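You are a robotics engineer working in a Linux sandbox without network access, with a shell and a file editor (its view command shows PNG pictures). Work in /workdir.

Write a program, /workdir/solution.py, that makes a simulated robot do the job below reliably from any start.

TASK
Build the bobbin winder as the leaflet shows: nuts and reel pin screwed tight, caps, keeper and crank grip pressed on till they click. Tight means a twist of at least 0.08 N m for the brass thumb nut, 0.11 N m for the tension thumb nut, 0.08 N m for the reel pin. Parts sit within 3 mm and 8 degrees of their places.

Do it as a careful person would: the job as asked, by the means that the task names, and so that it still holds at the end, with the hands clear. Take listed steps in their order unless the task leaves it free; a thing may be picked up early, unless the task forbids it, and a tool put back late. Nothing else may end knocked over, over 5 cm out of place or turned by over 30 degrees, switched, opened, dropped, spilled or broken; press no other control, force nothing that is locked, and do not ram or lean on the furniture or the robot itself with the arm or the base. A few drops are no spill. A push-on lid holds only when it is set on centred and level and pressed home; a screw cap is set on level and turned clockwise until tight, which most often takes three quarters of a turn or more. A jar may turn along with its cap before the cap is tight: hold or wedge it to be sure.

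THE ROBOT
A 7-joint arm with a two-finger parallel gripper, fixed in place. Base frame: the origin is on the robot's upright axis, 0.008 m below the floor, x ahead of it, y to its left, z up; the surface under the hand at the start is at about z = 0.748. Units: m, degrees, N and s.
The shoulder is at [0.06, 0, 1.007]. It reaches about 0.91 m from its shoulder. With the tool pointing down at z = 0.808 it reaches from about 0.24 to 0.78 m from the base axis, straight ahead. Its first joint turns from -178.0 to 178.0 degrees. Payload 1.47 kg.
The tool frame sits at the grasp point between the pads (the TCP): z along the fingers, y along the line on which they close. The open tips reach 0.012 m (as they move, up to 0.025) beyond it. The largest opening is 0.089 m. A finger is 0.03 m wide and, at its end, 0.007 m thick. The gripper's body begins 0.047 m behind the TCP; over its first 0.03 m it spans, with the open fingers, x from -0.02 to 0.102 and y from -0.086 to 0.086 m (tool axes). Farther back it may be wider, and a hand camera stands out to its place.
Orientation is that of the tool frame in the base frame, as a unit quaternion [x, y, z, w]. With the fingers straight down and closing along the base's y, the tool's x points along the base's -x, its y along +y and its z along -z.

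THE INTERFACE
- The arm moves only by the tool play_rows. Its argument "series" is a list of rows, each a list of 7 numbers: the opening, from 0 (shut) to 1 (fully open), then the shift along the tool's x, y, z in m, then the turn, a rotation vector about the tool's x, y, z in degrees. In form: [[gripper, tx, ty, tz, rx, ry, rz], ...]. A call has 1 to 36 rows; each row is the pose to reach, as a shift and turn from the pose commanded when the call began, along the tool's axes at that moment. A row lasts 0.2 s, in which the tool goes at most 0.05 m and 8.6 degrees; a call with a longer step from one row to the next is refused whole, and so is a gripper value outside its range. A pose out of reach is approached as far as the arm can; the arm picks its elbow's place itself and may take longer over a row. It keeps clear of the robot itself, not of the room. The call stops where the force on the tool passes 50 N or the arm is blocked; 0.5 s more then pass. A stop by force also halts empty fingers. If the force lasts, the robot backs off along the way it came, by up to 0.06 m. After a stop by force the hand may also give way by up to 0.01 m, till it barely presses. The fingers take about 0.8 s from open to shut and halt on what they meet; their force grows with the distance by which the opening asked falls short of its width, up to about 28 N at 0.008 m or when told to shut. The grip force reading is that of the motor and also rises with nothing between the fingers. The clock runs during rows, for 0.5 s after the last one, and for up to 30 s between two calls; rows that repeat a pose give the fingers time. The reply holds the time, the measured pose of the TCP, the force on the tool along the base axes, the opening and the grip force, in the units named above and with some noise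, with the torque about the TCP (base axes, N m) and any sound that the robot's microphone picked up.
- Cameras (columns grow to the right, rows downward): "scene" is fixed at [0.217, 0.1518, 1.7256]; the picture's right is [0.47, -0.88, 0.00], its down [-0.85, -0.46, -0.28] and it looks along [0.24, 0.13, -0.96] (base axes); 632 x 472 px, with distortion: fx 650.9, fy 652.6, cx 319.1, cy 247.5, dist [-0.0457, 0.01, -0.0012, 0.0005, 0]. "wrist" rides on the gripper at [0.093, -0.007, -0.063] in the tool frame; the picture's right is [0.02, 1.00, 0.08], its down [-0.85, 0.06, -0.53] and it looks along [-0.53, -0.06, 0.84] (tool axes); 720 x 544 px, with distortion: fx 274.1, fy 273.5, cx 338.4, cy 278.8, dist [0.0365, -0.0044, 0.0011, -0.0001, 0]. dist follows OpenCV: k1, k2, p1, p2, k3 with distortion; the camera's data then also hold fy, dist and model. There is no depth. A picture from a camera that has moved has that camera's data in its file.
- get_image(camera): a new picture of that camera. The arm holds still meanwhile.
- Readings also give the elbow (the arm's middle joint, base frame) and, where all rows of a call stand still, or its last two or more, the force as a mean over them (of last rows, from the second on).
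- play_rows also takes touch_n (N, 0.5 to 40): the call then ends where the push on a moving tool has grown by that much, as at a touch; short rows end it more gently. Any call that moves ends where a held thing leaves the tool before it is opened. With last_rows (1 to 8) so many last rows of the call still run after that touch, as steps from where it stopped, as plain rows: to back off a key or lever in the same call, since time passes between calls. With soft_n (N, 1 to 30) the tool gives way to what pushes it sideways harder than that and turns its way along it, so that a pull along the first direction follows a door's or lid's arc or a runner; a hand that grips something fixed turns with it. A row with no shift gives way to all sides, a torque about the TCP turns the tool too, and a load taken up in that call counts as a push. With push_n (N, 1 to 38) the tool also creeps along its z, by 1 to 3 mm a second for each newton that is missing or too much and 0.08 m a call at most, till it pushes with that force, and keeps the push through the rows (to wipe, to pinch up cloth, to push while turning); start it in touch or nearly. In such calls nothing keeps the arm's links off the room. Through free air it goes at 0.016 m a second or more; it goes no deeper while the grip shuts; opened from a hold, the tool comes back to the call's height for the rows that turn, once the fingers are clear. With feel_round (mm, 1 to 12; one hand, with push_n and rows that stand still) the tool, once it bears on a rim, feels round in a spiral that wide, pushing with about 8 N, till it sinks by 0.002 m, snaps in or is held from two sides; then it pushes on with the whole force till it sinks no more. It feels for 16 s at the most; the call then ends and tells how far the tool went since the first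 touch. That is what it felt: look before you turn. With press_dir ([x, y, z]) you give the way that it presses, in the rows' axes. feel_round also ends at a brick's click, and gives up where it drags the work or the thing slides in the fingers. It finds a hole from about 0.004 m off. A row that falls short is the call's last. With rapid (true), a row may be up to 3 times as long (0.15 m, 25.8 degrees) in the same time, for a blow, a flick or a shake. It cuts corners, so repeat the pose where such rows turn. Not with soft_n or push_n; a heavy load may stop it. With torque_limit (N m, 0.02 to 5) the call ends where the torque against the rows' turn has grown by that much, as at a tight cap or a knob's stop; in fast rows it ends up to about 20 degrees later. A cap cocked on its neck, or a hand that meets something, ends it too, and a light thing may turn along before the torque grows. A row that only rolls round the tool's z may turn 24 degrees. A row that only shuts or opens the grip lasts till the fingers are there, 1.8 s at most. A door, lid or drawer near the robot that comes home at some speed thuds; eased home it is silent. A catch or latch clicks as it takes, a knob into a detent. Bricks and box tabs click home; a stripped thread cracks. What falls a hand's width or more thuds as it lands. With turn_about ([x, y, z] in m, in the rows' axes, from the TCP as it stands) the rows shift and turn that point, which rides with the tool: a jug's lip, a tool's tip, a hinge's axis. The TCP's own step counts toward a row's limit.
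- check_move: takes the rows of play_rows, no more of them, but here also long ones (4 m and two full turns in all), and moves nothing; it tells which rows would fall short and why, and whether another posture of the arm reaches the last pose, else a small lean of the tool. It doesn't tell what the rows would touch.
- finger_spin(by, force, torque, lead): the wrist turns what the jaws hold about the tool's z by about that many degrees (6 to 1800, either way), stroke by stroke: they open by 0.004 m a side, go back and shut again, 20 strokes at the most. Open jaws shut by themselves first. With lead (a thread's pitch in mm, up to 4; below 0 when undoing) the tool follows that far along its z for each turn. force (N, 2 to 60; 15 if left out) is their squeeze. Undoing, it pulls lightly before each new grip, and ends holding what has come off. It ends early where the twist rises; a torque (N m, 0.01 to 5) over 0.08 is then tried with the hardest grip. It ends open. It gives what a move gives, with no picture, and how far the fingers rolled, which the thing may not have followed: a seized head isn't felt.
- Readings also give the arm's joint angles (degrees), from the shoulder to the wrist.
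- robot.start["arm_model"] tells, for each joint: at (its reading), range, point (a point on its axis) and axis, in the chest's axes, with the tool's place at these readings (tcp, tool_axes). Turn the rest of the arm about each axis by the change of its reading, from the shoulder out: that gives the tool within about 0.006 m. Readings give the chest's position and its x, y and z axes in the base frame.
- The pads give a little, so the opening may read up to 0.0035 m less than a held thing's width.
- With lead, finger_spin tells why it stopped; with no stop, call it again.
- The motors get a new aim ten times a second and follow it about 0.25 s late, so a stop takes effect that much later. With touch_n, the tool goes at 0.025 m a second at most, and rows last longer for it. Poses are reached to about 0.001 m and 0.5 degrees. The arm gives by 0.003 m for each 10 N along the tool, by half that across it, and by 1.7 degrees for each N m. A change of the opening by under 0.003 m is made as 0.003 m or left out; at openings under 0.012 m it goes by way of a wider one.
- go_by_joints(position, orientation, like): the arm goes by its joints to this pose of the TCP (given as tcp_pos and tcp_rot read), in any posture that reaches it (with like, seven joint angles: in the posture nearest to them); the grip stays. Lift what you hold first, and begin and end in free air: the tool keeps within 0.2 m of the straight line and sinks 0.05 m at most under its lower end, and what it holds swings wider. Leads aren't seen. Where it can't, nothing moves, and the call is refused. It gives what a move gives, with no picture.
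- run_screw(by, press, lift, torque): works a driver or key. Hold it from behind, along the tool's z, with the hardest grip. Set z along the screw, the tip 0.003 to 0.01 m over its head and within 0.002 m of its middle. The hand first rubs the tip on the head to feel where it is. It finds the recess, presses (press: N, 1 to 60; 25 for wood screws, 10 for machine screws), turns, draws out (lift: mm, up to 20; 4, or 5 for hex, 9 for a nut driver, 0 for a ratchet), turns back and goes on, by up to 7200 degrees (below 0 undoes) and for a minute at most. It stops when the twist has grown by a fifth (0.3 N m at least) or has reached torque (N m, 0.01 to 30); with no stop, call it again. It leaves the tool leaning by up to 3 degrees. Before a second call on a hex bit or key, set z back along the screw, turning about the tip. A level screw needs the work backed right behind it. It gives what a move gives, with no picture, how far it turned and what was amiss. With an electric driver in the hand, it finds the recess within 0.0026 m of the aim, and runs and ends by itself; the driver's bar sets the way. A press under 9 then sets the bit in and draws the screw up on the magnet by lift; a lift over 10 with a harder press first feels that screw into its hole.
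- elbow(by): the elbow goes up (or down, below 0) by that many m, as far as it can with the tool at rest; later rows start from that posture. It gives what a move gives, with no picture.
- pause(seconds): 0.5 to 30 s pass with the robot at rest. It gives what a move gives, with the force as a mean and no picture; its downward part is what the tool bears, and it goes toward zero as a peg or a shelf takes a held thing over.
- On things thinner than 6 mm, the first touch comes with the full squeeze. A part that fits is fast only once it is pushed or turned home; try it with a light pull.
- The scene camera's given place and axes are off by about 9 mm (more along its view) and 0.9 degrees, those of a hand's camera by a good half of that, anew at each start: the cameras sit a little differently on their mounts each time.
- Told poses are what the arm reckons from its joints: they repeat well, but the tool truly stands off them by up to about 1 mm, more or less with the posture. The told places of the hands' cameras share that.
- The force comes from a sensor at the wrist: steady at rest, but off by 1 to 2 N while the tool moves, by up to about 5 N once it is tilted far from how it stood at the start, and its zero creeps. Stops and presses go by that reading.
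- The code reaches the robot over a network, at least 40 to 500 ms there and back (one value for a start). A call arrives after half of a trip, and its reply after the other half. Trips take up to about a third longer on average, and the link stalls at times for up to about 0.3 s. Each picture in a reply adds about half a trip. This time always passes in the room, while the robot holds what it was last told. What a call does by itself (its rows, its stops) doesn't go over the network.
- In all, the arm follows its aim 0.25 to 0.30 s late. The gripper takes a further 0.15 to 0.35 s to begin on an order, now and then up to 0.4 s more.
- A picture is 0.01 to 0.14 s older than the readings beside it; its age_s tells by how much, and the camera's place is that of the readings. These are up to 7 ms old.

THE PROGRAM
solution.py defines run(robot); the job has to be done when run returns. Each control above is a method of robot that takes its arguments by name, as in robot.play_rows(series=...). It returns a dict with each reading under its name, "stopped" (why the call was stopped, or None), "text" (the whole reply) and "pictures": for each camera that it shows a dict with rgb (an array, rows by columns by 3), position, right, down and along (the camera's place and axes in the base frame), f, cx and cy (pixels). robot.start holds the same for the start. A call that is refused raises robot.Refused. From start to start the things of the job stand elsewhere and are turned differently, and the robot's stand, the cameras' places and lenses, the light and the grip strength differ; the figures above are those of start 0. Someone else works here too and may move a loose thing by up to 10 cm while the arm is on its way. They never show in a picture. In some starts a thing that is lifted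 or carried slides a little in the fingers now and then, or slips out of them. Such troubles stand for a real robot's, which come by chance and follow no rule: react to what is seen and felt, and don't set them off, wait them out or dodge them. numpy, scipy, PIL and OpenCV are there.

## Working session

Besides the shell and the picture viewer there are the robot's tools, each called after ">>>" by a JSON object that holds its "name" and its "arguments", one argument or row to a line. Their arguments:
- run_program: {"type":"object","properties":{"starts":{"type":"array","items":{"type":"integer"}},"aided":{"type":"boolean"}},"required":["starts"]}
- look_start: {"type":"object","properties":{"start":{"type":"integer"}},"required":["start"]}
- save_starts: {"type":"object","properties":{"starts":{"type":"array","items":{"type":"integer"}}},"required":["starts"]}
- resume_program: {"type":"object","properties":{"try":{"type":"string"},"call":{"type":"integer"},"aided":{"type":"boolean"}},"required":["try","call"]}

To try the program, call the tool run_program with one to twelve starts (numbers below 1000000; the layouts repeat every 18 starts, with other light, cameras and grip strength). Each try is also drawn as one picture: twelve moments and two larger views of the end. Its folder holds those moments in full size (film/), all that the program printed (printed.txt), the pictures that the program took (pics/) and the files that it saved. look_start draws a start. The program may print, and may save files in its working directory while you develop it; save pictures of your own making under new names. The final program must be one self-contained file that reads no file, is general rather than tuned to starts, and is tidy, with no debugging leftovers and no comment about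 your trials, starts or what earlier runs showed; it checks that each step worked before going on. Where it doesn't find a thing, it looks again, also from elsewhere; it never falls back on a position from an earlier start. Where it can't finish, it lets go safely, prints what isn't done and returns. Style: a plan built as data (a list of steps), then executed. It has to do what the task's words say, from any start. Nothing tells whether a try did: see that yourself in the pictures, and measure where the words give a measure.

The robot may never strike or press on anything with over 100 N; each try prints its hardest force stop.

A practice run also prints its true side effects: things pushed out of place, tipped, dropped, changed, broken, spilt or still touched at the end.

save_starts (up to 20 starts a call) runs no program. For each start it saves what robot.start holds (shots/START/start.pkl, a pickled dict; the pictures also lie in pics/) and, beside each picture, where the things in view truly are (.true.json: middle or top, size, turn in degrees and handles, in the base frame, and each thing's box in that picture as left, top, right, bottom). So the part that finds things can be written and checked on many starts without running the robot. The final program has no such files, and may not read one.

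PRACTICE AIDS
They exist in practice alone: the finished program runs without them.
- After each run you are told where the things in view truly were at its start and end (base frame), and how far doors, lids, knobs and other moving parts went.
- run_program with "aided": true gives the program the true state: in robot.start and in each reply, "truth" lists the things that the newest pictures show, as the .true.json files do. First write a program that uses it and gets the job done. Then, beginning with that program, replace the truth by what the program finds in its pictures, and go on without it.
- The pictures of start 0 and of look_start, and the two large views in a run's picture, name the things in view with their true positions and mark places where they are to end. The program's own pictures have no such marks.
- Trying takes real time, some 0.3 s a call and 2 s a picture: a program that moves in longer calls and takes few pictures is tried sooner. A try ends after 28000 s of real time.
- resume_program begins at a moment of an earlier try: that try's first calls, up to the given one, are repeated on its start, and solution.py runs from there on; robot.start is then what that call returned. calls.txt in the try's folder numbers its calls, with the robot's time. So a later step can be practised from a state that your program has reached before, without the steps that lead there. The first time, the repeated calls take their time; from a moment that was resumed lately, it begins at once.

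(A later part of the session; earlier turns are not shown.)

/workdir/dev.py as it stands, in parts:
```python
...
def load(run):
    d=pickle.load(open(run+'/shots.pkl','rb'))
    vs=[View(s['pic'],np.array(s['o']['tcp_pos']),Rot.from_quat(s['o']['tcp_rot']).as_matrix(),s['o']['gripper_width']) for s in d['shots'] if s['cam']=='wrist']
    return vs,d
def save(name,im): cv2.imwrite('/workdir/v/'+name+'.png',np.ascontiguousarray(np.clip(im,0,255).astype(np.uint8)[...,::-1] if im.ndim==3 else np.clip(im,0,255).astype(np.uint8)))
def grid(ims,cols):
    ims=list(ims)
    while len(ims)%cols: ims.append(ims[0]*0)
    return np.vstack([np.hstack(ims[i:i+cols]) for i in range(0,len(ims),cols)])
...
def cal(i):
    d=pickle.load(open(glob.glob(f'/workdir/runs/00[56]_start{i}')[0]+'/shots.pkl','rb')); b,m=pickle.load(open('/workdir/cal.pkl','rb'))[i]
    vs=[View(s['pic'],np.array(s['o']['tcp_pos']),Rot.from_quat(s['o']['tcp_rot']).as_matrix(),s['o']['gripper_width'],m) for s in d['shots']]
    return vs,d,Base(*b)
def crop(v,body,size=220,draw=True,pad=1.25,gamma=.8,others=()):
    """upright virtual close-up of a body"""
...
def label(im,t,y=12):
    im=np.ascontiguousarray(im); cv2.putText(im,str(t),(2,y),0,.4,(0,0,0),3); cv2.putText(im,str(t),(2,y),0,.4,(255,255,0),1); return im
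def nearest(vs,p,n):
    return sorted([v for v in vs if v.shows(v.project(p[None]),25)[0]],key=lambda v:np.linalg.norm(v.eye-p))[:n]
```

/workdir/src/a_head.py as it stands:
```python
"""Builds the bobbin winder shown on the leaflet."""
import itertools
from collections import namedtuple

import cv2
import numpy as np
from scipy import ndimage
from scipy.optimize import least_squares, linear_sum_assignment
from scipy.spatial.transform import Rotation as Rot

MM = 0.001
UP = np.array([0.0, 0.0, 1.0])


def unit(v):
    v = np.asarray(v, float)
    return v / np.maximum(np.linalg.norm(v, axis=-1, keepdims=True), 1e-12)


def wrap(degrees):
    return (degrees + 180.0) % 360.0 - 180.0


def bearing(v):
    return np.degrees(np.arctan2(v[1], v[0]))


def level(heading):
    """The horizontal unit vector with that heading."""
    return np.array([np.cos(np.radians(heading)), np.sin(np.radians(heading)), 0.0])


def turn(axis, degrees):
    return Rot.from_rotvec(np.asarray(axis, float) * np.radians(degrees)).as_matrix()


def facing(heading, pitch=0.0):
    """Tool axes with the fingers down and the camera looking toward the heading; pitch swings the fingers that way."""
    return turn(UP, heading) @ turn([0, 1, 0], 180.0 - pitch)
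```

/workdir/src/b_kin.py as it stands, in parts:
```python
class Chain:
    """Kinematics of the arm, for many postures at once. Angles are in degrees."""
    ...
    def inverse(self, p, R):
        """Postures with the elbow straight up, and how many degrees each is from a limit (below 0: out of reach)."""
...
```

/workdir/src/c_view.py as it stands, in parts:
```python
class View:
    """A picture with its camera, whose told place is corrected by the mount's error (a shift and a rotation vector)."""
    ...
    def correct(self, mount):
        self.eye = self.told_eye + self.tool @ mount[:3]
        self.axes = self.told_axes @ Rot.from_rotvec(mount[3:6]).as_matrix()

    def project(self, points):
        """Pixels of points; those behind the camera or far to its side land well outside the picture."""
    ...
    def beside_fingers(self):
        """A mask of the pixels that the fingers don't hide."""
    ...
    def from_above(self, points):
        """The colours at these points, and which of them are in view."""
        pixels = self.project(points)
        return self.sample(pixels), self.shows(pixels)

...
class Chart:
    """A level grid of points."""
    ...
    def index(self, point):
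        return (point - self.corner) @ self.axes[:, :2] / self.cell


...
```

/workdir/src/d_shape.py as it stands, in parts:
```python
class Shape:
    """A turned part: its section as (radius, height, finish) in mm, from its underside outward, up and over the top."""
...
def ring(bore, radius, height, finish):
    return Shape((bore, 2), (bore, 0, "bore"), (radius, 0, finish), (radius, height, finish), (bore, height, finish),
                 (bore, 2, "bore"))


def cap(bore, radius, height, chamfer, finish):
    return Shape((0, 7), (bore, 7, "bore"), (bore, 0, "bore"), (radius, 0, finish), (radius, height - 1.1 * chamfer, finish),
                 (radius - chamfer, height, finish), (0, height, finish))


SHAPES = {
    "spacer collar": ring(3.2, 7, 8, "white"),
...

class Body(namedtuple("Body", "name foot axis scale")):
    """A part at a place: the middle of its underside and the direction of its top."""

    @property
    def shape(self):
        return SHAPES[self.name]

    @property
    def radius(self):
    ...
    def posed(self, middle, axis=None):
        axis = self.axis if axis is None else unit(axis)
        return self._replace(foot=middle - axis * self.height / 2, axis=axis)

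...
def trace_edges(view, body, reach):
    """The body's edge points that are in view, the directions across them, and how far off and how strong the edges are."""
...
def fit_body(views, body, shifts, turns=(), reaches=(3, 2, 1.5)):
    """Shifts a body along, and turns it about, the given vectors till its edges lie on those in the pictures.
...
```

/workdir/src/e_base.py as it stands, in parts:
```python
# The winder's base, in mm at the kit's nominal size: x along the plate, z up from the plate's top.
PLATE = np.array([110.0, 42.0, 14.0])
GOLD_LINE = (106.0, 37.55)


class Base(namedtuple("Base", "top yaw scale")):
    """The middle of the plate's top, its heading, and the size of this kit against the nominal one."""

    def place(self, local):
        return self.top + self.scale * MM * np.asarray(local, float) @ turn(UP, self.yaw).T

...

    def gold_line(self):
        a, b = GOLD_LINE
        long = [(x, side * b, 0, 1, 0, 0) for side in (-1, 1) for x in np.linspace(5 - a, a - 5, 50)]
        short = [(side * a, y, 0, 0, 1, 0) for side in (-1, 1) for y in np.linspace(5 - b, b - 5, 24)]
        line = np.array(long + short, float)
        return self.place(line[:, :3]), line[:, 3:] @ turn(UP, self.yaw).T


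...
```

View /workdir/v/a.png

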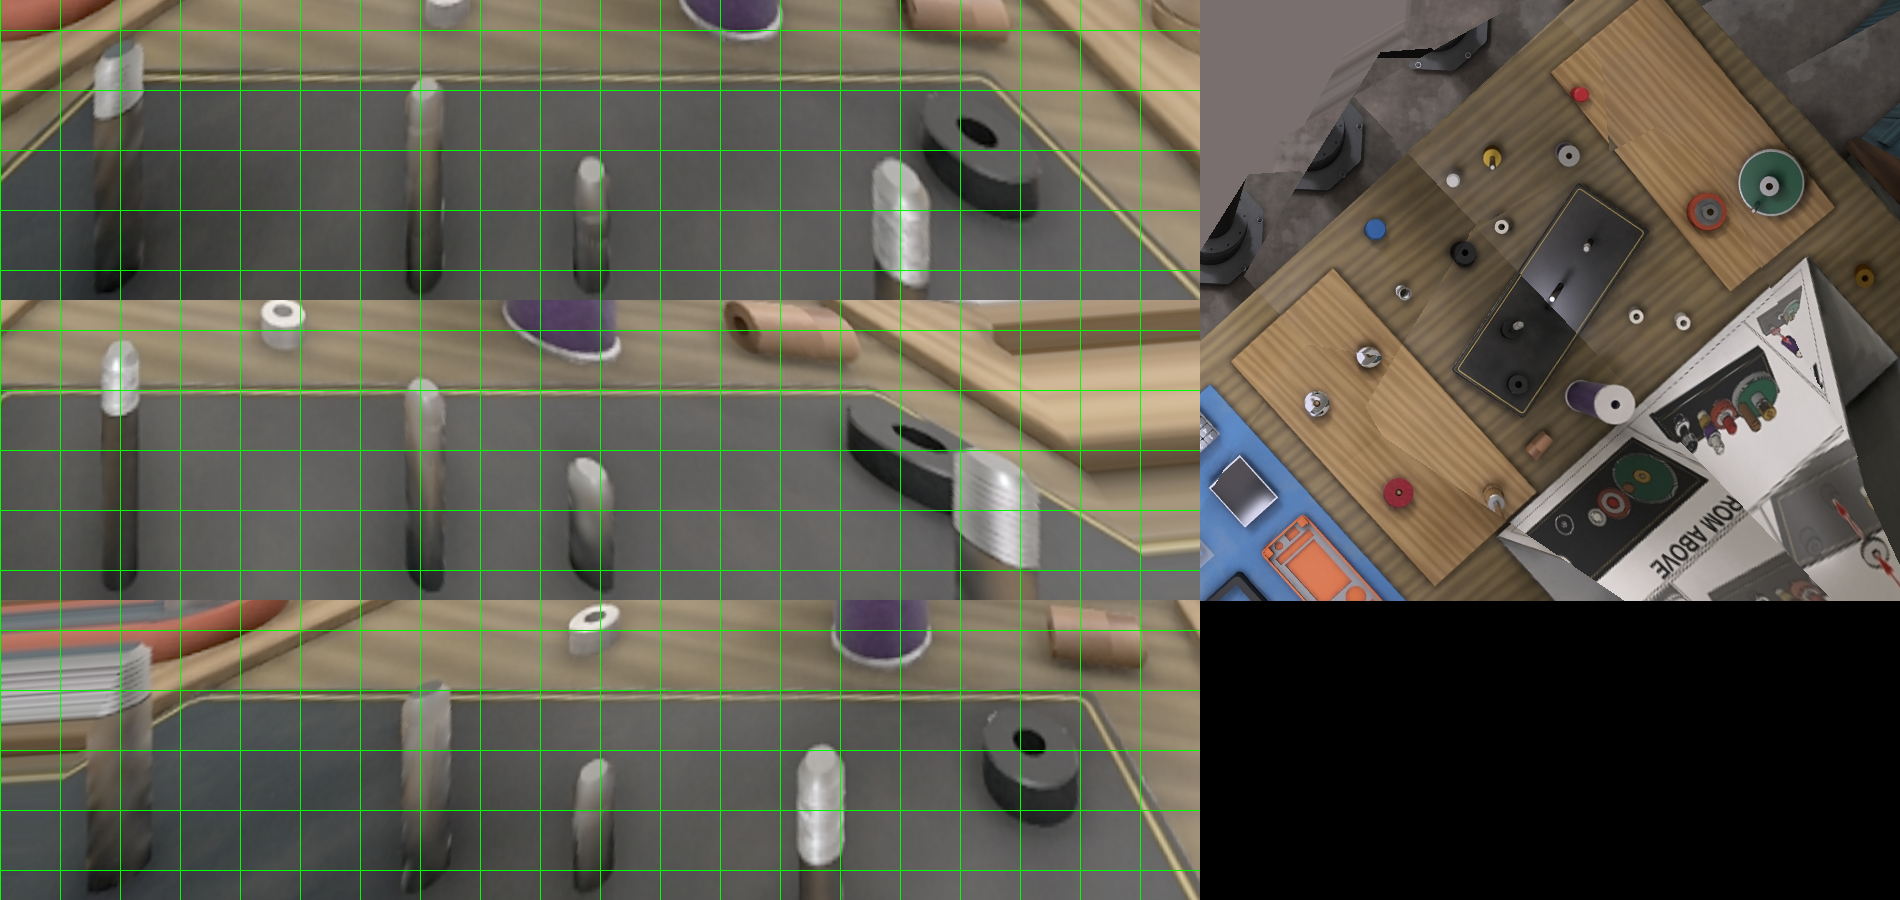

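```bash
cd /workdir; grep -n -i "stop\|force" runs/007_start0/calls.txt | head -3; cat > t7.py <<'E'
from dev import *
vs,d,b=cal(0); b,m=pickle.load(open('cal0.pkl','rb')); b=Base(*b)
v2,_=load('runs/007_start0'); v3,_=load('runs/003_start0')
al=vs[2:]+v2[:17]+v2[18:]+v3[1:15]
for v in al: v.correct(m); v.clear=v.beside_fingers()
def post(h,r=3): return Shape((0,0),(r,0,'x'),(r,h-1.3,'steel'),(r-1,h,'steel'),(0,h,'steel'))
SHAPES.update(p1=post(37),p2=post(31),p3=post(17.5),p4=Shape((0,0),(8,0,'x'),(8,8,'black'),(3,8,'black'),(3,35.7,'steel'),(2,37,'steel'),(0,37,'steel')),p5=ring(3,9,9,'black'))
s=b.scale; z=b.table; zb=z+5.5*MM*s; T=d['truth']
B=[Body('p%d'%(k+1),b.place(p),UP,s) for k,p in enumerate([(-70,0,0),(-19.3,0,0),(8.4,0,0),(50,-20,0),(88,20,0)])]
for n in SHAPES:
    if n in T and n!='crank grip':
        t=T[n][0]; f=t['foot_top_z'][0]-.748
        B.append(Body(n,np.r_[t['centre'][:2],z if f<.002 else zb if f<.008 else z+13*MM*s],UP,s))
B+=[Body('tension thumb nut',np.r_[.42,.205,z],UP,s),Body('reel cap',np.r_[.397,.116,z],UP,s),Body('reel pin',np.r_[.662,.233,z+.007],UP,s)]
B.append(Body('crank grip',np.zeros(3),level(-44),s).posed(np.r_[.614,.28,z+7*MM*s]))
ims=[]
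for body in B:
    V=nearest(al,body.middle,7); sh=body.shape
    body=fit_body(V,body,np.eye(3)[:2]*.003,[UP*.1] if body.tilt>5 else (),reaches=(8,5,3,2,2))
    for it in range(8):
        C=sh.corners; ur,ir=np.unique(C[:,0],return_inverse=True); uz,iz=np.unique(C[:,1],return_inverse=True)
        rows=[];ms=[];ws=[]
        for v in V:
            P,N,miss,st=trace_edges(v,body,3.5 if it<4 else 2)
            h=(P-body.foot)@body.axis; rad=P-body.foot-h[:,None]*body.axis; rz=np.c_[np.linalg.norm(rad,axis=1),h]/MM/s
            J=lambda D:((v.project(P+1e-4*D)-v.project(P))*N).sum(1)*10
            Jr,Jz=J(unit(rad)),J(body.axis)
            rows.append(np.c_[(np.abs(rz[:,:1]-ur)<1e-4)*Jr[:,None],(np.abs(rz[:,1:]-uz)<1e-4)*Jz[:,None]*(uz>0),J(np.eye(3)[0]),J(np.eye(3)[1])]); ms.append(miss); ws.append(np.clip(st/.8,0,1)**2/(1+(miss/(2 if it<4 else .8))**2))
        A,y,w=np.vstack(rows),np.concatenate(ms),np.concatenate(ws); x=np.linalg.solve(A.T*w@A+15*np.eye(A.shape[1]),A.T*w@y)
        C=np.c_[(ur+x[:len(ur)])[ir],(uz+x[len(ur):-2])[iz]]; body=body._replace(foot=body.foot+np.r_[x[-2:],0]*MM)
        sh=SHAPES[body.name]=Shape(*[(*c,f) for c,f in zip(C,['']+sh.finishes)])
    print(body.name,((body.foot-b.top)@turn(UP,b.yaw)/s/MM) if body.name[0]=='p' else '',' '.join('%.1f,%.1f'%tuple(c) for c in C))
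    for v in V[:2]: ims.append(label(crop(v,body,210),body.name))
save('a',grid(ims,9))
E
python3 t7.py
```

```text
p1 [-70.2    0.12   0.  ] 0.0,0.0 3.0,0.0 3.0,35.1 2.1,36.9 0.0,36.9
p2 [-19.16   0.15   0.  ] 0.0,0.0 3.0,0.0 3.0,28.5 2.1,30.2 0.0,30.2
p3 [8.66 0.17 0.  ] 0.0,0.0 3.0,0.0 3.0,15.0 2.1,16.7 0.0,16.7
p4 [ 48.02 -17.86   0.  ] 0.0,0.0 8.0,0.0 8.0,7.6 2.9,7.6 2.9,33.2 1.7,35.4 0.0,35.4
p5 [88.56 18.56  0.  ] 3.8,2.0 3.8,0.0 8.8,0.0 8.8,9.5 3.8,9.5 3.8,2.0
spacer collar  3.1,2.0 3.1,0.0 7.0,0.0 7.0,7.4 3.1,7.4 3.1,2.0
spindle pulley  0.0,9.0 2.7,9.0 2.7,0.0 8.8,0.0 8.8,11.3 2.6,11.3 2.6,31.6 0.0,31.6
idler wheel  3.1,1.1 3.1,0.0 12.9,0.0 17.1,0.0 17.9,1.1 17.9,7.7 17.1,9.6 12.9,9.6 7.0,9.6 7.0,13.7 3.1,13.7 3.1,1.1
hand wheel  3.0,2.0 3.0,0.0 31.7,0.0 31.7,8.1 29.4,9.5 9.0,9.5 9.0,19.1 3.0,19.1 3.0,2.0
idler cap  0.0,7.0 2.5,7.0 2.5,0.0 6.9,0.0 6.9,10.0 5.4,11.7 0.0,11.7
brass thumb nut  2.9,2.0 2.9,0.0 8.7,0.0 8.7,10.0 2.9,10.0 2.9,2.0
bobbin  3.0,2.0 3.0,0.0 10.2,0.0 10.2,0.7 8.6,0.7 8.6,11.5 10.2,11.5 10.2,11.5 3.0,11.5 3.0,2.0
bobbin keeper  0.0,7.0 2.5,7.0 2.5,0.0 6.5,0.0 6.5,11.4 5.2,12.7 0.0,12.7
tension disc  2.9,2.0 2.9,0.0 11.7,0.0 11.7,1.7 2.9,1.7 2.9,2.0
tension spring  4.9,2.0 4.9,0.0 5.2,0.0 5.2,11.8 4.9,11.8 4.9,2.0
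felt washer  2.3,2.0 2.3,0.0 13.8,0.0 13.8,3.4 2.3,3.4 2.3,2.0
thread reel  3.5,2.0 3.5,0.0 16.0,0.0 16.0,3.2 15.2,3.2 15.2,44.4 16.0,44.4 16.0,46.2 3.5,46.2 3.5,2.0
tension thumb nut  3.1,2.0 3.1,0.0 10.9,0.0 10.9,10.7 3.1,10.7 3.1,2.0
reel cap  0.0,7.0 2.5,7.0 2.5,0.0 9.9,0.0 9.9,10.4 8.7,11.6 0.0,11.6
reel pin  0.0,0.0 2.9,0.0 2.9,4.9 7.8,4.9 7.8,15.1 2.9,15.1 2.9,74.8 0.0,74.8
crank grip  0.0,7.0 2.5,7.0 2.5,0.0 6.9,0.0 6.9,24.7 5.6,24.8 0.0,24.8
```

View /workdir/v/a.png

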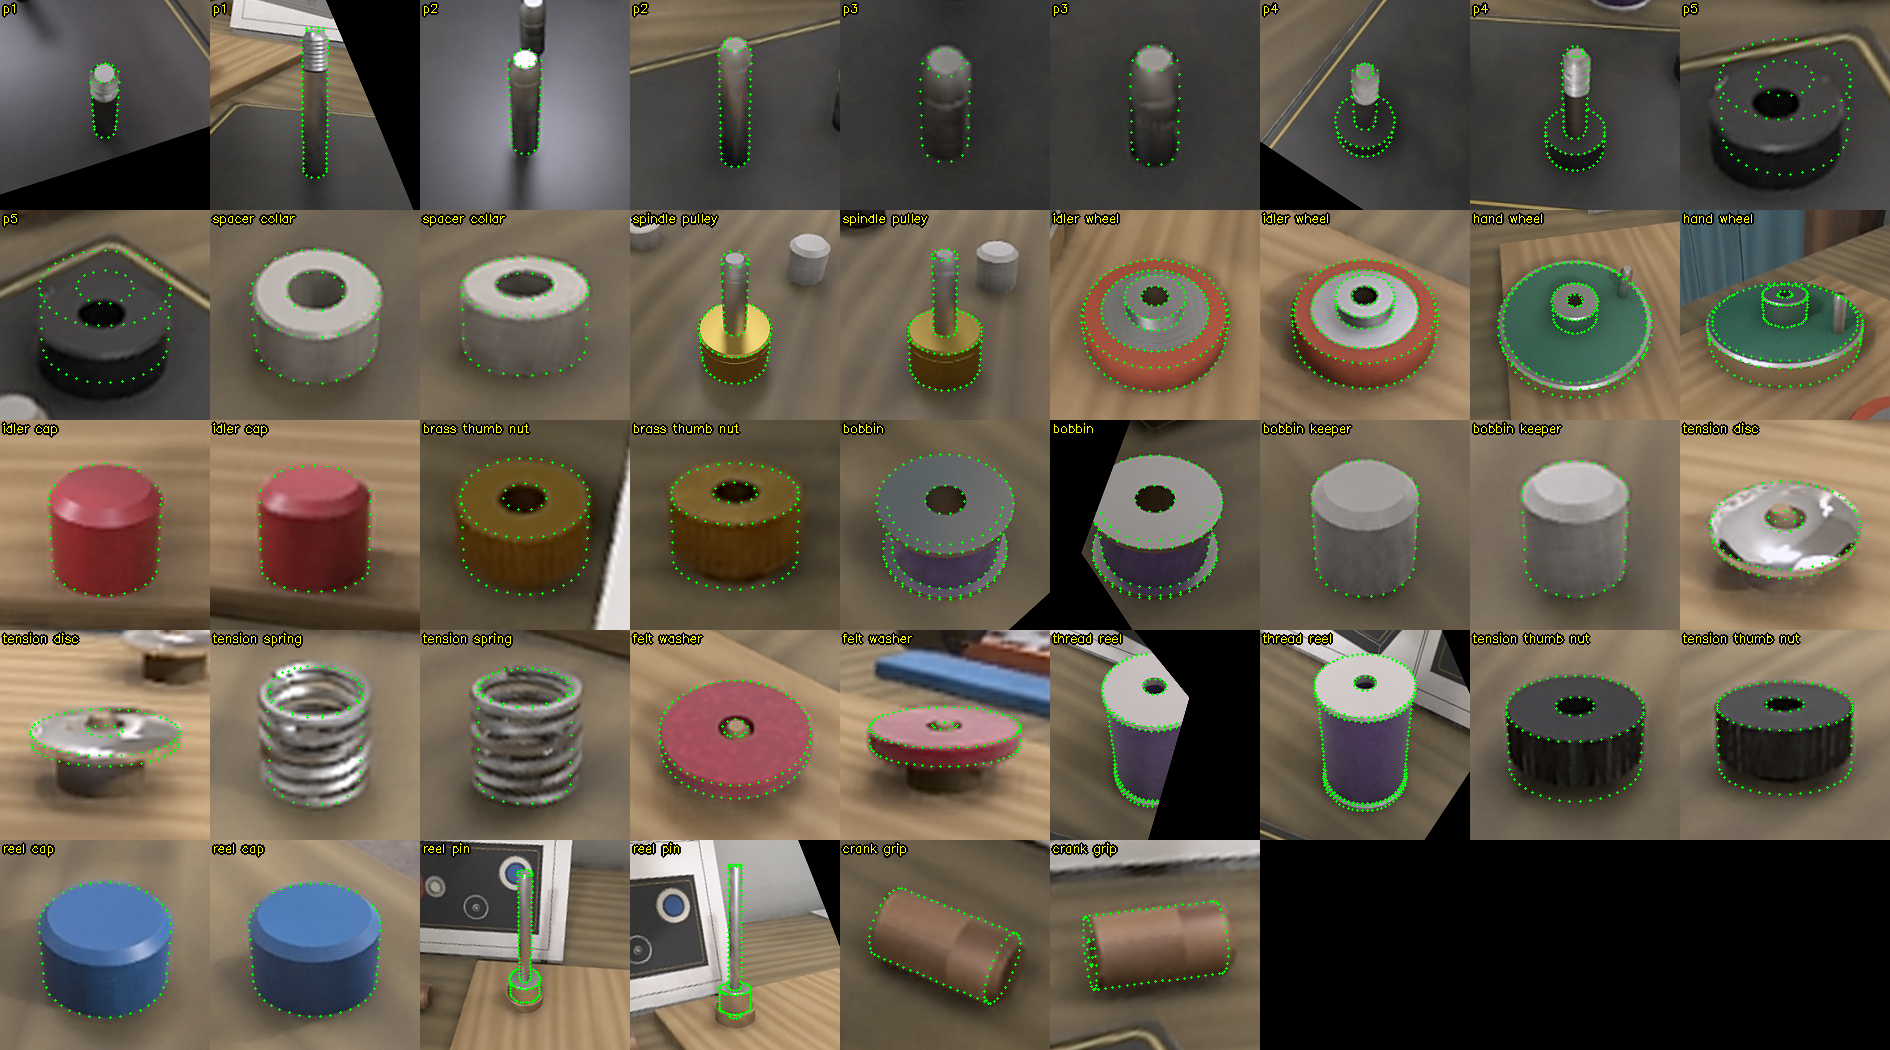

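```bash
cd /workdir; python3 - <<'E'
s=open('t7.py').read()
s=s.replace("z=b.table;","z=b.table-.0003;").replace("p5=ring(3,9,9,'black')","p5=ring(3,9,7.7,'black'),p6=post(16,2.5)").replace("(88,20,0)","(88,17.5,0)").replace("(50,-20,0)","(48,-18,0)")
s=s.replace("ims=[]","""B=[x for x in B if x.name in('p5','p4','reel pin','crank grip','tension disc','hand wheel','spindle pulley')]
SHAPES['tension disc']=Shape((3,1),(3,0,'b'),(12,0,'s'),(12,1.2,'s'),(6,3,'s'),(3,3,'s'),(3,1,'b'))
SHAPES['reel pin']=Shape((0,0),(2.9,0,'s'),(2.9,7,'s'),(7,7,'s'),(7,15,'s'),(2.9,15,'s'),(2.9,74.5,'s'),(2,76,'s'),(0,76,'s'))
SHAPES['crank grip']=Shape((0,16),(2.7,16,'b'),(2.7,0,'b'),(6.3,0,'s'),(7,1,'s'),(7,23.5,'s'),(5,26,'s'),(0,26,'s'))
SHAPES['hand wheel']=Shape((3.2, 2), (3.2, 0, "bore"), (31, 0, "steel"),(32, 1, "steel"), (32, 8.5, "steel"),(30.8, 10, "steel"), (29.4, 10, "steel"), (9, 10, "green"),(9, 19.5, "steel"), (3.2, 19.5, "steel"), (3.2, 2, "bore"))
B.append(Body('p6',np.r_[.348,.512,zb+.0103]+level(-33)*.025*s,UP,s))
ims=[]""")
s=s.replace("for v in V[:2]: ims.append(label(crop(v,body,210),body.name))","""print('   ',body.foot*1000, (body.foot[2]-z)/s*1000)
    if body.name=='reel pin':
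        ims+=[crop(v,body._replace(name='spacer collar',foot=body.foot+.004*UP),230,draw=False,pad=2) for v in V[:4]]
    for v in V[:3 if body.name!='reel pin' else 0]: ims.append(label(crop(v,body,230),body.name))""").replace("grid(ims,9)","grid(ims[3:],8)")
open('t7.py','w').write(s)
E
python3 t7.py
```

```text
p4 [ 48.03 -17.84   0.  ] 0.0,0.0 8.0,0.0 8.0,7.6 2.9,7.6 2.9,33.3 1.7,35.6 0.0,35.6
    [497.92 247.2  762.21] 14.290665826506963
p5 [86.06 16.    0.  ] 3.1,2.0 3.1,0.0 9.0,0.0 9.0,7.3 3.1,7.3 3.1,2.0
    [550.01 254.15 762.21] 14.290665826506963
spindle pulley  0.0,9.0 2.7,9.0 2.7,0.0 8.8,0.0 8.8,11.6 2.7,11.6 2.7,31.8 0.0,31.8
    [324.37 232.02 747.46] 0.0
hand wheel  3.0,2.0 3.0,0.0 31.4,0.0 31.1,-0.1 31.1,9.2 31.0,9.8 29.4,9.8 9.0,9.8 9.0,19.3 3.0,19.3 3.0,2.0
    [347.95 512.01 753.13] 5.500000000000029
tension disc  3.2,1.0 3.2,0.0 11.7,0.0 11.7,1.6 5.8,3.0 3.2,3.0 3.2,1.0
    [523.95 107.14 760.87] 12.999999999999952
reel pin  0.0,0.0 3.0,0.0 3.0,5.0 7.8,5.0 7.8,15.4 3.0,15.4 3.0,74.5 2.2,75.0 0.0,75.0
    [661.97 233.02 754.46] 6.7822026184963935
crank grip  0.0,16.0 2.6,16.0 2.6,0.0 6.7,0.0 7.0,0.9 7.0,24.1 6.1,25.0 0.0,25.0
    [603.63 288.98 754.68] 6.999999999999949
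p6 [-192.9   113.53    1.19] 0.0,0.0 2.3,0.0 2.3,14.3 1.6,15.7 0.0,15.7
    [367.88 498.81 763.43] 15.47952671007326
```

View /workdir/v/a.png

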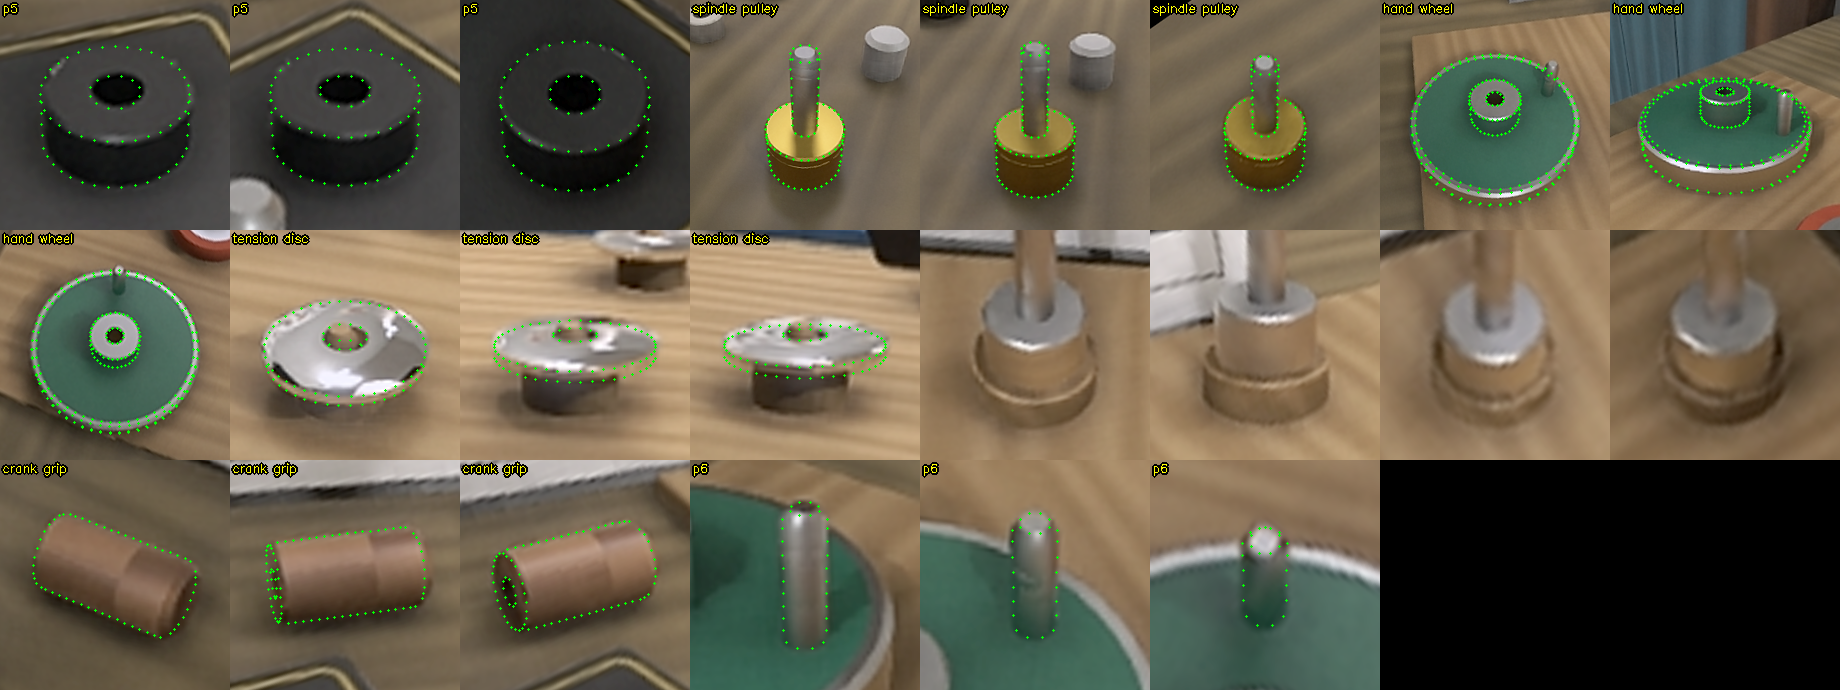

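```bash
cd /workdir; python3 - <<'E'
s=open('/workdir/src/d_shape.py').read()
a=s.index("SHAPES = {"); b=s.index("class Body")
s=s[:a]+'''def post(radius, height):
    return Shape((0, 0), (radius, 0, "steel"), (radius, height - 1.7, "steel"), (radius - 0.9, height, "steel"),
                 (0, height, "steel"))


SHAPES = {
    "spacer collar": ring(3.15, 7, 7.9, "white"),
    "spindle pulley": Shape((0, 9), (3.1, 9, "bore"), (3.1, 0, "bore"), (8.9, 0, "brass"), (8.9, 11.8, "brass"),
                            (2.75, 11.8, "brass"), (2.75, 30.3, "chrome"), (1.9, 32, "steel"), (0, 32, "steel")),
    "idler wheel": Shape((3.1, 2), (3.1, 0, "bore"), (13, 0, "steel"), (17, 0, "orange"), (18, 1.8, "orange"),
                         (18, 8.1, "orange"), (17, 9.9, "orange"), (13, 9.9, "orange"), (7, 9.9, "steel"),
                         (7, 14, "steel"), (3.1, 14, "steel"), (3.1, 2, "bore")),
    "hand wheel": Shape((3.1, 2), (3.1, 0, "bore"), (31.9, 0, "chrome"), (31.9, 8.7, "chrome"), (30.7, 10, "steel"),
                        (29.4, 10, "steel"), (9, 10, "green"), (9, 19.6, "chrome"), (3.1, 19.6, "steel"), (3.1, 2, "bore")),
    "idler cap": cap(3, 7, 12, 1.5, "red"),
    "brass thumb nut": ring(3, 8.9, 10.7, "brass"),
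    "crank grip": Shape((0, 16), (2.6, 16, "bore"), (2.6, 0, "bore"), (7, 0, "wood"), (7, 23.6, "wood"),
                        (5.2, 25.7, "wood"), (0, 25.7, "wood")),
    "bobbin": Shape((3, 2), (3, 0, "bore"), (10.2, 0, "steel"), (10.2, 0.8, "steel"), (8.6, 0.8, "steel"),
                    (8.6, 10.9, "purple"), (10.2, 10.9, "steel"), (10.2, 11.7, "steel"), (3, 11.7, "steel"), (3, 2, "bore")),
    "bobbin keeper": cap(2.8, 6.5, 13, 1.3, "white"),
    "tension disc": Shape((3.2, 1), (3.2, 0, "chrome"), (6, 0, "steel"), (12, 1.4, "steel"), (6, 3, "steel"),
                          (3.2, 3, "steel"), (3.2, 1, "chrome")),
    "tension spring": ring(4.8, 6.3, 11.8, "steel"),
    "tension thumb nut": ring(3.1, 10.95, 11, "black"),
    "reel pin": Shape((0, 0), (2.9, 0, "steel"), (2.9, 6.5, "steel"), (7.9, 6.5, "steel"), (7.9, 14.7, "chrome"),
                      (3, 14.7, "steel"), (3, 73, "chrome"), (2.1, 74.7, "steel"), (0, 74.7, "steel")),
    "felt washer": Shape((3.1, 2), (3.1, 0, "chrome"), (13.9, 0, "red"), (13.9, 3.9, "red"), (3.1, 3.9, "red"),
                         (3.1, 2, "chrome")),
    "thread reel": Shape((3.4, 2), (3.4, 0, "bore"), (16, 0, "white"), (16, 2.5, "white"), (15, 2.5, "white"),
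                         (15, 44.4, "purple"), (16, 44.4, "white"), (16, 46.8, "white"), (3.4, 46.8, "white"),
                         (3.4, 2, "bore")),
    "reel cap": cap(3, 10, 12, 1.3, "blue"),
    "wheel post": post(3, 37),
    "idler post": post(3, 30.3),
    "spindle post": post(3, 16.8),
    "tension post": Shape((0, 0), (8, 0, "black"), (8, 7.7, "black"), (2.9, 7.7, "black"), (2.9, 33.6, "steel"),
                          (1.9, 35.5, "steel"), (0, 35.5, "steel")),
    "reel boss": ring(3.1, 9, 7.5, "black"),
    "crank pin": post(2.4, 15.9),
}


'''+s[b:]
open('/workdir/src/d_shape.py','w').write(s)
s=open('/workdir/src/e_base.py').read()
s=s.replace("42.0, 14.0]","42.0, 14.3]").replace("GOLD_LINE = (106.0, 37.55)\n",'''GOLD_LINE = (106.0, 37.55)
POSTS = {"wheel post": (-70.15, 0.1, 0), "idler post": (-19.15, 0.1, 0), "spindle post": (8.65, 0.1, 0),
         "tension post": (48.0, -17.9, 0), "reel boss": (86.05, 16.05, 0)}
CRANK_THROW = 23.1
''').replace('''    def gold_line(self):''','''    def post(self, name):
        return Body(name, self.place(POSTS[name]), UP, self.scale)

    def gold_line(self):''')
open('/workdir/src/e_base.py','w').write(s)
E
cat > x_run.py <<'E'

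import pickle
def run(robot):
    np.set_printoptions(precision=1,suppress=True,linewidth=200)
    ch=Chain(robot.start)
    p=np.array([.31,.40,.748+.08]); R=facing(0); q,m=ch.inverse(p,R)
    gj=lambda p:robot.go_by_joints(position=list(map(float,p)),orientation=list(map(float,Rot.from_matrix(R).as_quat())),like=list(map(float,q[0])))
    gj(p+.1*UP); o=gj(p)
    def rep(t,o,txt=False):
        print(t,(np.array(o['tcp_pos'])-p)*1000,Rot.from_matrix(R.T@Rot.from_quat(o['tcp_rot']).as_matrix()).as_rotvec(degrees=True),o['ft_force'],o['stopped'] or '', [l for l in o['text'].split('\n') if l.split(':')[0] not in robot.start and 'joints allow' not in l] if txt else '')
    def mv(d,n=1,hold=0,g=.2,**k):
        d=R.T@np.array(d)*1e-3
        return robot.play_rows(series=[[g,*map(float,d*min(i/n,1)),0,0,0] for i in range(1,n+1+hold)],**k)
    rep('gj',o)
    for i in range(2): rep('pause',robot.pause(seconds=1))
    for i in range(4): rep('+.2x',mv([.2,0,0]))
    for i in range(4): rep('-.2x',mv([-.2,0,0]))
    for i in range(3): rep('+.3y',mv([0,.3,0]))
    for i in range(3): rep('-.3y',mv([0,-.3,0]))
    rep('down',mv([0,0,-30],2))
    for i in range(2): rep('pause',robot.pause(seconds=1))
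    for i in range(3): rep('-3z',mv([0,0,-3]))
    rep('touch',mv([0,0,-20],20,touch_n=3),1)
    rep('hold',mv([0,0,0],3),1)
    rep('up5',mv([0,0,5],1,2))
    rep('touch fast',mv([0,0,-20],4,touch_n=3),1)
    rep('up5',mv([0,0,5],1,2))
    rep('push',mv([0,0,0],10,push_n=10),1)
    rep('hold',mv([0,0,0],3),1)
    rep('up5',mv([0,0,5],1,2))
    rep('feel',mv([0,0,0],3,push_n=10,feel_round=2),1)
    rep('up5',mv([0,0,5],1,2))
    rep('up50',mv([0,0,50],2,2))
E
cat src/a_head.py src/b_kin.py x_run.py > solution.py
```

```text
(no output)
```

>>> {"name": "run_program", "arguments": {
  "starts": [0],
  "aided": true
}}

```text
start 0: the program ran to its end; ended at 65 s after 35 calls; force stops 0; side effects: none; picture: runs/008_start0/film.png
truly, at the start (base frame, m): winder base middle [0.467, 0.29, 0.774], turned -34.0 degrees; spacer collar middle [0.394, 0.24, 0.752], turned -127.0 degrees; spacer collar middle [0.491, 0.424, 0.752], turned 7.0 degrees; spacer collar middle [0.485, 0.377, 0.752], turned 163.0 degrees; hand wheel middle [0.348, 0.512, 0.767], turned -33.0 degrees; idler wheel middle [0.379, 0.446, 0.761], turned -25.0 degrees; spindle pulley middle [0.325, 0.232, 0.764], turned 177.0 degrees; bobbin middle [0.322, 0.308, 0.754], turned -35.0 degrees; tension disc middle [0.524, 0.107, 0.763], turned 135.0 degrees; tension disc middle [0.572, 0.056, 0.763], turned -34.0 degrees; tension spring middle [0.46, 0.144, 0.754], turned 15.0 degrees; felt washer middle [0.661, 0.137, 0.763], turned -36.0 degrees; thread reel middle [0.564, 0.326, 0.772], turned -66.0 degrees; brass thumb nut middle [0.444, 0.605, 0.753], turned -54.0 degrees; crank grip middle [0.614, 0.28, 0.755], turned 136.0 degrees; idler cap middle [0.261, 0.319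, 0.76], turned 96.0 degrees
truly, at the end (base frame, m): winder base middle [0.467, 0.29, 0.774], turned -34.0 degrees; spacer collar middle [0.394, 0.24, 0.752], turned -127.0 degrees; spacer collar middle [0.491, 0.424, 0.752], turned 7.0 degrees; spacer collar middle [0.485, 0.377, 0.752], turned 163.0 degrees; hand wheel middle [0.353, 0.513, 0.767], turned -33.0 degrees; idler wheel middle [0.384, 0.447, 0.761], turned -25.0 degrees; spindle pulley middle [0.325, 0.232, 0.764], turned 177.0 degrees; bobbin middle [0.322, 0.308, 0.754], turned -35.0 degrees; tension disc middle [0.524, 0.107, 0.763], turned 135.0 degrees; tension disc middle [0.572, 0.056, 0.763], turned -34.0 degrees; tension spring middle [0.46, 0.144, 0.754], turned 15.0 degrees; felt washer middle [0.661, 0.137, 0.763], turned -36.0 degrees; thread reel middle [0.564, 0.326, 0.772], turned -66.0 degrees; brass thumb nut middle [0.444, 0.605, 0.753], turned -54.0 degrees; crank grip middle [0.614, 0.28, 0.755], turned 136.0 degrees; idler cap middle [0.267, 0.32, 0.76], turned 96.0 degrees
 
+.2x [0.7 0.7 0. ] [ 0.  -0.2  0.1] [0.1, -0.1, 0.0]  
+.2x [0.7 0.6 0. ] [ 0.  -0.2  0.1] [0.1, 0.0, 0.0]  
-.2x [0.7 0.6 0. ] [ 0.  -0.2  0.1] [0.1, 0.2, 0.1]  
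-.2x [0.7 0.6 0. ] [ 0.  -0.2  0.1] [0.1, 0.0, 0.0]  
-.2x [-0.1  0.   0.2] [ 0.  -0.2  0.1] [0.1, 0.1, 0.0]  
-.2x [0.  0.1 0.2] [ 0.  -0.2  0.1] [-0.1, 0.2, 0.2]  
+.3y [0.  0.1 0.2] [ 0.  -0.2  0.1] [-0.1, 0.3, 0.1]  
+.3y [0.  0.1 0.2] [ 0.  -0.2  0.1] [-0.1, 0.2, 0.1]  
+.3y [0.2 1.3 0.2] [ 0.  -0.2  0.1] [-0.1, 0.2, 0.3]  
-.3y [0.1 0.7 0.1] [ 0.  -0.2  0.1] [0.1, 0.3, -0.1]  
-.3y [0.1 0.7 0.1] [ 0.  -0.2  0.1] [-0.1, 0.1, 0.0]  
-.3y [0.1 0.7 0.1] [ 0.  -0.2  0.1] [0.1, 0.2, 0.0]  
down [ -0.4   0.5 -30.3] [ 0.  -0.1  0.2] [0.1, 0.1, 0.2]  
pause [ -0.6   0.4 -30. ] [ 0.  -0.2  0.1] [0.2, 0.1, 0.1]  
pause [ -0.6   0.4 -30. ] [ 0.  -0.2  0.1] [0.1, 0.2, 0.0]  
-3z [ -0.6   0.2 -33.3] [ 0.  -0.2  0.1] [0.2, 0.1, 0.0]  
-3z [ -0.5   0.1 -36.1] [ 0.  -0.2  0.1] [0.1, 0.2, 0.1]  
-3z [  0.2  -0.6 -39.3] [ 0.  -0.2  0.1] [0.1, 0.0, 0.0]  
touch [  0.3   0.1 -49.8] [ 0.  -0.1  0.1] [-0.1, -0.1, 0.4] stopped in row 14: the force on the tool changed by as much as was asked; the commanded pose now lies on the row's line, as far along as the tool got ["stopped in row 14: the force on the tool changed by as much as was asked; the commanded pose now lies on the row's line, as far along as the tool got"]
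hold [  0.3   0.1 -49.8] [ 0.  -0.2  0.1] [-0.1, 0.0, 0.2]  ['mean force: [0.06, -0.01, 0.19]']
up5 [  0.1   0.  -45.1] [ 0.  -0.2  0.1] [0.2, 0.2, 0.0]  
touch fast [  0.2   0.2 -49.9] [ 0.  -0.1  0.1] [0.3, 0.2, 0.4] stopped in row 3: the force on the tool changed by as much as was asked; the commanded pose now lies on the row's line, as far along as the tool got ["stopped in row 3: the force on the tool changed by as much as was asked; the commanded pose now lies on the row's line, as far along as the tool got"]
up5 [  0.   -0.2 -44.9] [ 0.  -0.2  0.1] [0.2, 0.2, 0.0]  
push [  0.1  -0.2 -50. ] [ 0.1 -0.1  0.1] [-2.3, -3.9, 10.5]  ['mean force: [-2.04, -3.24, 8.93]']
hold [  0.1  -0.2 -50. ] [ 0.1 -0.1  0.1] [-2.5, -3.9, 10.6]  ['mean force: [-2.45, -3.94, 10.63]']
up5 [  0.   -0.3 -49.9] [ 0.  -0.1  0.1] [0.0, 0.3, 0.3]  
feel [  3.2  -0.4 -49.9] [-0.3 -0.1  0.7] [-0.4, -0.1, 8.0]  ['mean force: [-0.01, -0.79, 7.91]', 'the tool went since the first touch: [0.0033, -0.0006, 0.0]']
up5 [  1.4  -2.8 -49.7] [-0.1  0.  -0.1] [0.3, -0.2, 0.0]  
up50 [ 1.7 -2.6  0.6] [-0.2  0.  -0.1] [0.1, 0.0, 0.0]
```

```bash
cd /workdir; head -12 $(ls -d runs/* | tail -1)/printed.txt
```

```text
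gj [-0.1  0.   0.3] [ 0.1 -0.1  0.1] [0.5, 0.0, 0.2]  
pause [-0.2  0.   0.2] [ 0.  -0.2  0.1] [0.0, 0.0, 0.0]  
pause [-0.2 -0.1  0.2] [ 0.  -0.2  0.1] [0.0, 0.0, -0.1]  
+.2x [-0.2  0.   0.2] [ 0.  -0.2  0.1] [0.2, 0.0, 0.2]  
+.2x [-0.2  0.   0.2] [ 0.  -0.2  0.1] [0.1, 0.0, 0.0]  
+.2x [0.7 0.7 0. ] [ 0.  -0.2  0.1] [0.1, -0.1, 0.0]  
+.2x [0.7 0.6 0. ] [ 0.  -0.2  0.1] [0.1, 0.0, 0.0]  
-.2x [0.7 0.6 0. ] [ 0.  -0.2  0.1] [0.1, 0.2, 0.1]  
-.2x [0.7 0.6 0. ] [ 0.  -0.2  0.1] [0.1, 0.0, 0.0]  
-.2x [-0.1  0.   0.2] [ 0.  -0.2  0.1] [0.1, 0.1, 0.0]  
-.2x [0.  0.1 0.2] [ 0.  -0.2  0.1] [-0.1, 0.2, 0.2]  
+.3y [0.  0.1 0.2] [ 0.  -0.2  0.1] [-0.1, 0.3, 0.1]  
```

```bash
cd /workdir
cat > src/f_table.py <<'E'


# A standing leaflet: the middle of its lower edge, the heading in which one faces it, and half its width.
Stand = namedtuple("Stand", "foot heading half_width")


def paleness(colours):
    return colours.min(-1) - 0.5 * np.ptp(colours, axis=-1)


def find_leaflet(views, base):
    """The leaflet's lower edge: a long straight step from table to paper that all views put at the same place."""
    origin = np.r_[base.top[:2], base.table]
    chart = Chart(origin, 0.0, (0.42, 0.42), 1.5 * MM)
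    layers = []
    for view in views:
        colours, shown = view.from_above(chart.points)
        layers.append(np.ma.masked_array(paleness(colours), ~shown))
    pale = np.ma.median(np.ma.stack(layers), 0).filled(np.nan)

    def steps(heading, ahead, along):
        line = origin + np.multiply.outer(ahead, level(heading))[..., None, :] + np.outer(along, level(heading + 90))
        paper, wood = (ndimage.map_coordinates(pale, np.moveaxis(chart.index(line + d * level(heading)), -1, 0), order=1)
                       for d in (3 * MM, -3 * MM))
        return np.clip(np.nan_to_num(paper - wood), 0, None)

    aheads, along = np.arange(0.05, 0.30, 2 * MM), np.arange(-0.25, 0.25, 5 * MM)
    headings = bearing(origin) + np.arange(-80, 80, 0.5)
    scores = np.array([np.sqrt(steps(heading, aheads, along)).mean(1) for heading in headings])
    i, j = np.unravel_index(ndimage.gaussian_filter(scores, 1).argmax(), scores.shape)
    along = np.arange(-0.34, 0.34, MM)
    step = steps(headings[i], aheads[j], along)
    gain = np.cumsum(np.where(step > 0.3 * np.percentile(step, 75), 1, -1))
    first, last = np.unravel_index(np.triu(gain[None] - gain[:, None]).argmax(), (len(gain),) * 2)
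    if not 0.3 < along[last] - along[first] < 0.5:
        return None
    foot = origin + aheads[j] * level(headings[i]) + (along[first] + along[last]) / 2 * level(headings[i] + 90)
    return Stand(foot, headings[i], (along[last] - along[first]) / 2)


def paper_colour(views, leaflet):
    margin = (leaflet.foot + 4 * MM * (UP + 0.5 * level(leaflet.heading))
              + np.outer(np.linspace(-0.9, 0.9, 60) * leaflet.half_width, level(leaflet.heading + 90)))
    return np.median(np.vstack([colours[shown & (colours.max(1) < 250)]
                                for colours, shown in (view.from_above(margin) for view in views)]), 0)
E
cat > t8.py <<'E'
from dev import *
ims=[];L={}
for i in range(18):
    vs,d,b=cal(i); t=time.time(); l=find_leaflet(vs[1:8],b); t=time.time()-t
    if l is None: print(i,None); continue
    l2=find_leaflet(vs[8:18],b); L[i]=tuple(l2)
    u,v=level(l.heading),level(l.heading+90)
    P=[paper_colour([x],l) for x in (vs[2],vs[9],vs[10],vs[14],vs[15])]
    print(i,round(l.heading,1),round(l2.heading,1),round(l.half_width*2000),round(l2.half_width*2000),((l2.foot-l.foot)@np.c_[u,v]*1000).round(),((b.top-l.foot)@np.c_[u,v]*1000).round(),round(t,1),*[np.r_[p[0]/p[1],p[2]/p[1],p[1]/100] for p in P[:4]])
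    l=l2; A,S=np.meshgrid(np.arange(.23,-.23,-.0015),np.arange(.34,-.01,-.0015)); pts=l.foot+A[...,None]*level(l.heading+90)+S[...,None]*(UP*np.cos(.45)+np.sin(.45)*level(l.heading))
    sc=pickle.load(open(f'shots/{i}/start.pkl','rb')); sv=View(sc['pictures']['scene'],np.zeros(3),np.eye(3),.08)
    st=[np.where(s[...,None],c,np.nan) for c,s in [x.from_above(pts) for x in vs[:18]]]
    ims.append(np.nan_to_num(np.nanmedian(st,0)))
pickle.dump(L,open('leaf.pkl','wb'))
save('a',grid(ims,6))
E
python3 t8.py 2>/dev/null
```

```text
0 42.4 42.4 420 413 [-0.  2.] [-146.  -10.] 0.8 [1.03 0.99 1.82] [1.04 0.97 1.5 ] [1.04 0.95 1.35] [1.03 0.99 1.75]
1 46.0 46.0 405 400 [-0.  0.] [-188.   -6.] 0.8 [0.94 0.96 1.44] [0.96 0.93 1.12] [0.95 0.93 1.2 ] [0.96 0.95 1.19]
2 -6.8 -6.8 425 415 [0. 1.] [-138.   -4.] 0.8 [1.06 1.03 1.44] [1.06 1.02 1.29] [1.05 1.03 1.46] [1.06 1.03 1.35]
3 48.0 48.0 402 397 [-0.  2.] [-156.    1.] 0.7 [1.   0.88 1.67] [1.02 0.88 1.4 ] [1.   0.88 1.66] [1.   0.88 1.88]
4 41.6 42.1 408 393 [-2. -1.] [-224.  -16.] 0.8 [0.95 0.86 1.84] [0.96 0.81 1.19] [0.96 0.81 1.3 ] [0.95 0.84 1.81]
5 43.8 43.8 403 404 [2. 0.] [-166.   10.] 0.8 [0.96 0.96 1.75] [0.96 0.94 1.49] [0.96 0.93 1.39] [0.95 0.95 1.72]
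6 51.9 51.9 400 397 [0. 1.] [-146.  -15.] 0.7 [1.01 0.9  1.79] [1.02 0.89 1.6 ] [1.03 0.88 1.7 ] [1.02 0.89 1.69]
7 3.1 3.1 431 421 [-0.  2.] [-128.  -14.] 0.7 [1.   0.88 1.93] [1.   0.88 2.16] [1.   0.88 2.03] [1.   0.88 2.26]
8 2.8 2.8 434 421 [0. 7.] [-156.   30.] 0.7 [0.98 0.94 1.43] [0.98 0.93 1.31] [0.98 0.94 1.44] [0.98 0.94 1.54]
9 47.8 48.3 430 424 [-0. -1.] [-122.   -2.] 0.7 [1.1  1.01 1.97] [1.1  1.   1.86] [1.11 0.99 1.58] [1.12 0.98 1.53]
10 -1.3 -1.3 405 398 [0. 0.] [-160.  -15.] 0.7 [1.11 0.93 1.63] [1.12 0.89 1.29] [1.1  0.91 1.48] [1.11 0.94 1.51]
11 44.6 44.6 401 399 [0. 0.] [-146.  -15.] 0.7 [0.97 0.9  1.61] [0.98 0.85 1.64] [1.   0.86 1.36] [0.98 0.88 1.4 ]
12 44.6 44.6 415 413 [0. 0.] [-148.  -17.] 0.7 [0.9  0.98 1.68] [0.94 0.93 1.23] [0.92 0.95 1.54] [0.91 0.97 1.82]
13 -0.9 -0.9 420 415 [-0. -1.] [-188.  -43.] 0.7 [1.   0.92 2.02] [1.01 0.9  1.75] [1.   0.92 1.77] [1.   0.91 2.01]
14 2.8 2.8 417 410 [-0. -2.] [-130.    0.] 0.7 [1.06 0.98 1.64] [1.06 0.98 1.58] [1.06 0.98 1.65] [1.06 0.98 1.65]
15 -0.4 -0.4 426 421 [-0.  3.] [-166.    3.] 0.7 [1.03 0.95 1.53] [1.05 0.92 1.5 ] [1.05 0.92 1.48] [1.04 0.93 1.57]
16 44.1 44.1 424 415 [0. 4.] [-210.   18.] 0.8 [1.   0.9  1.79] [1.01 0.9  1.85] [1.01 0.9  1.89] [1.   0.9  1.79]
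17 -6.3 -6.3 417 409 [ 0. -2.] [-132.    7.] 0.8 [0.99 0.9  1.79] [1.   0.89 1.63] [0.98 0.9  1.71] [0.99 0.89 1.71]
```

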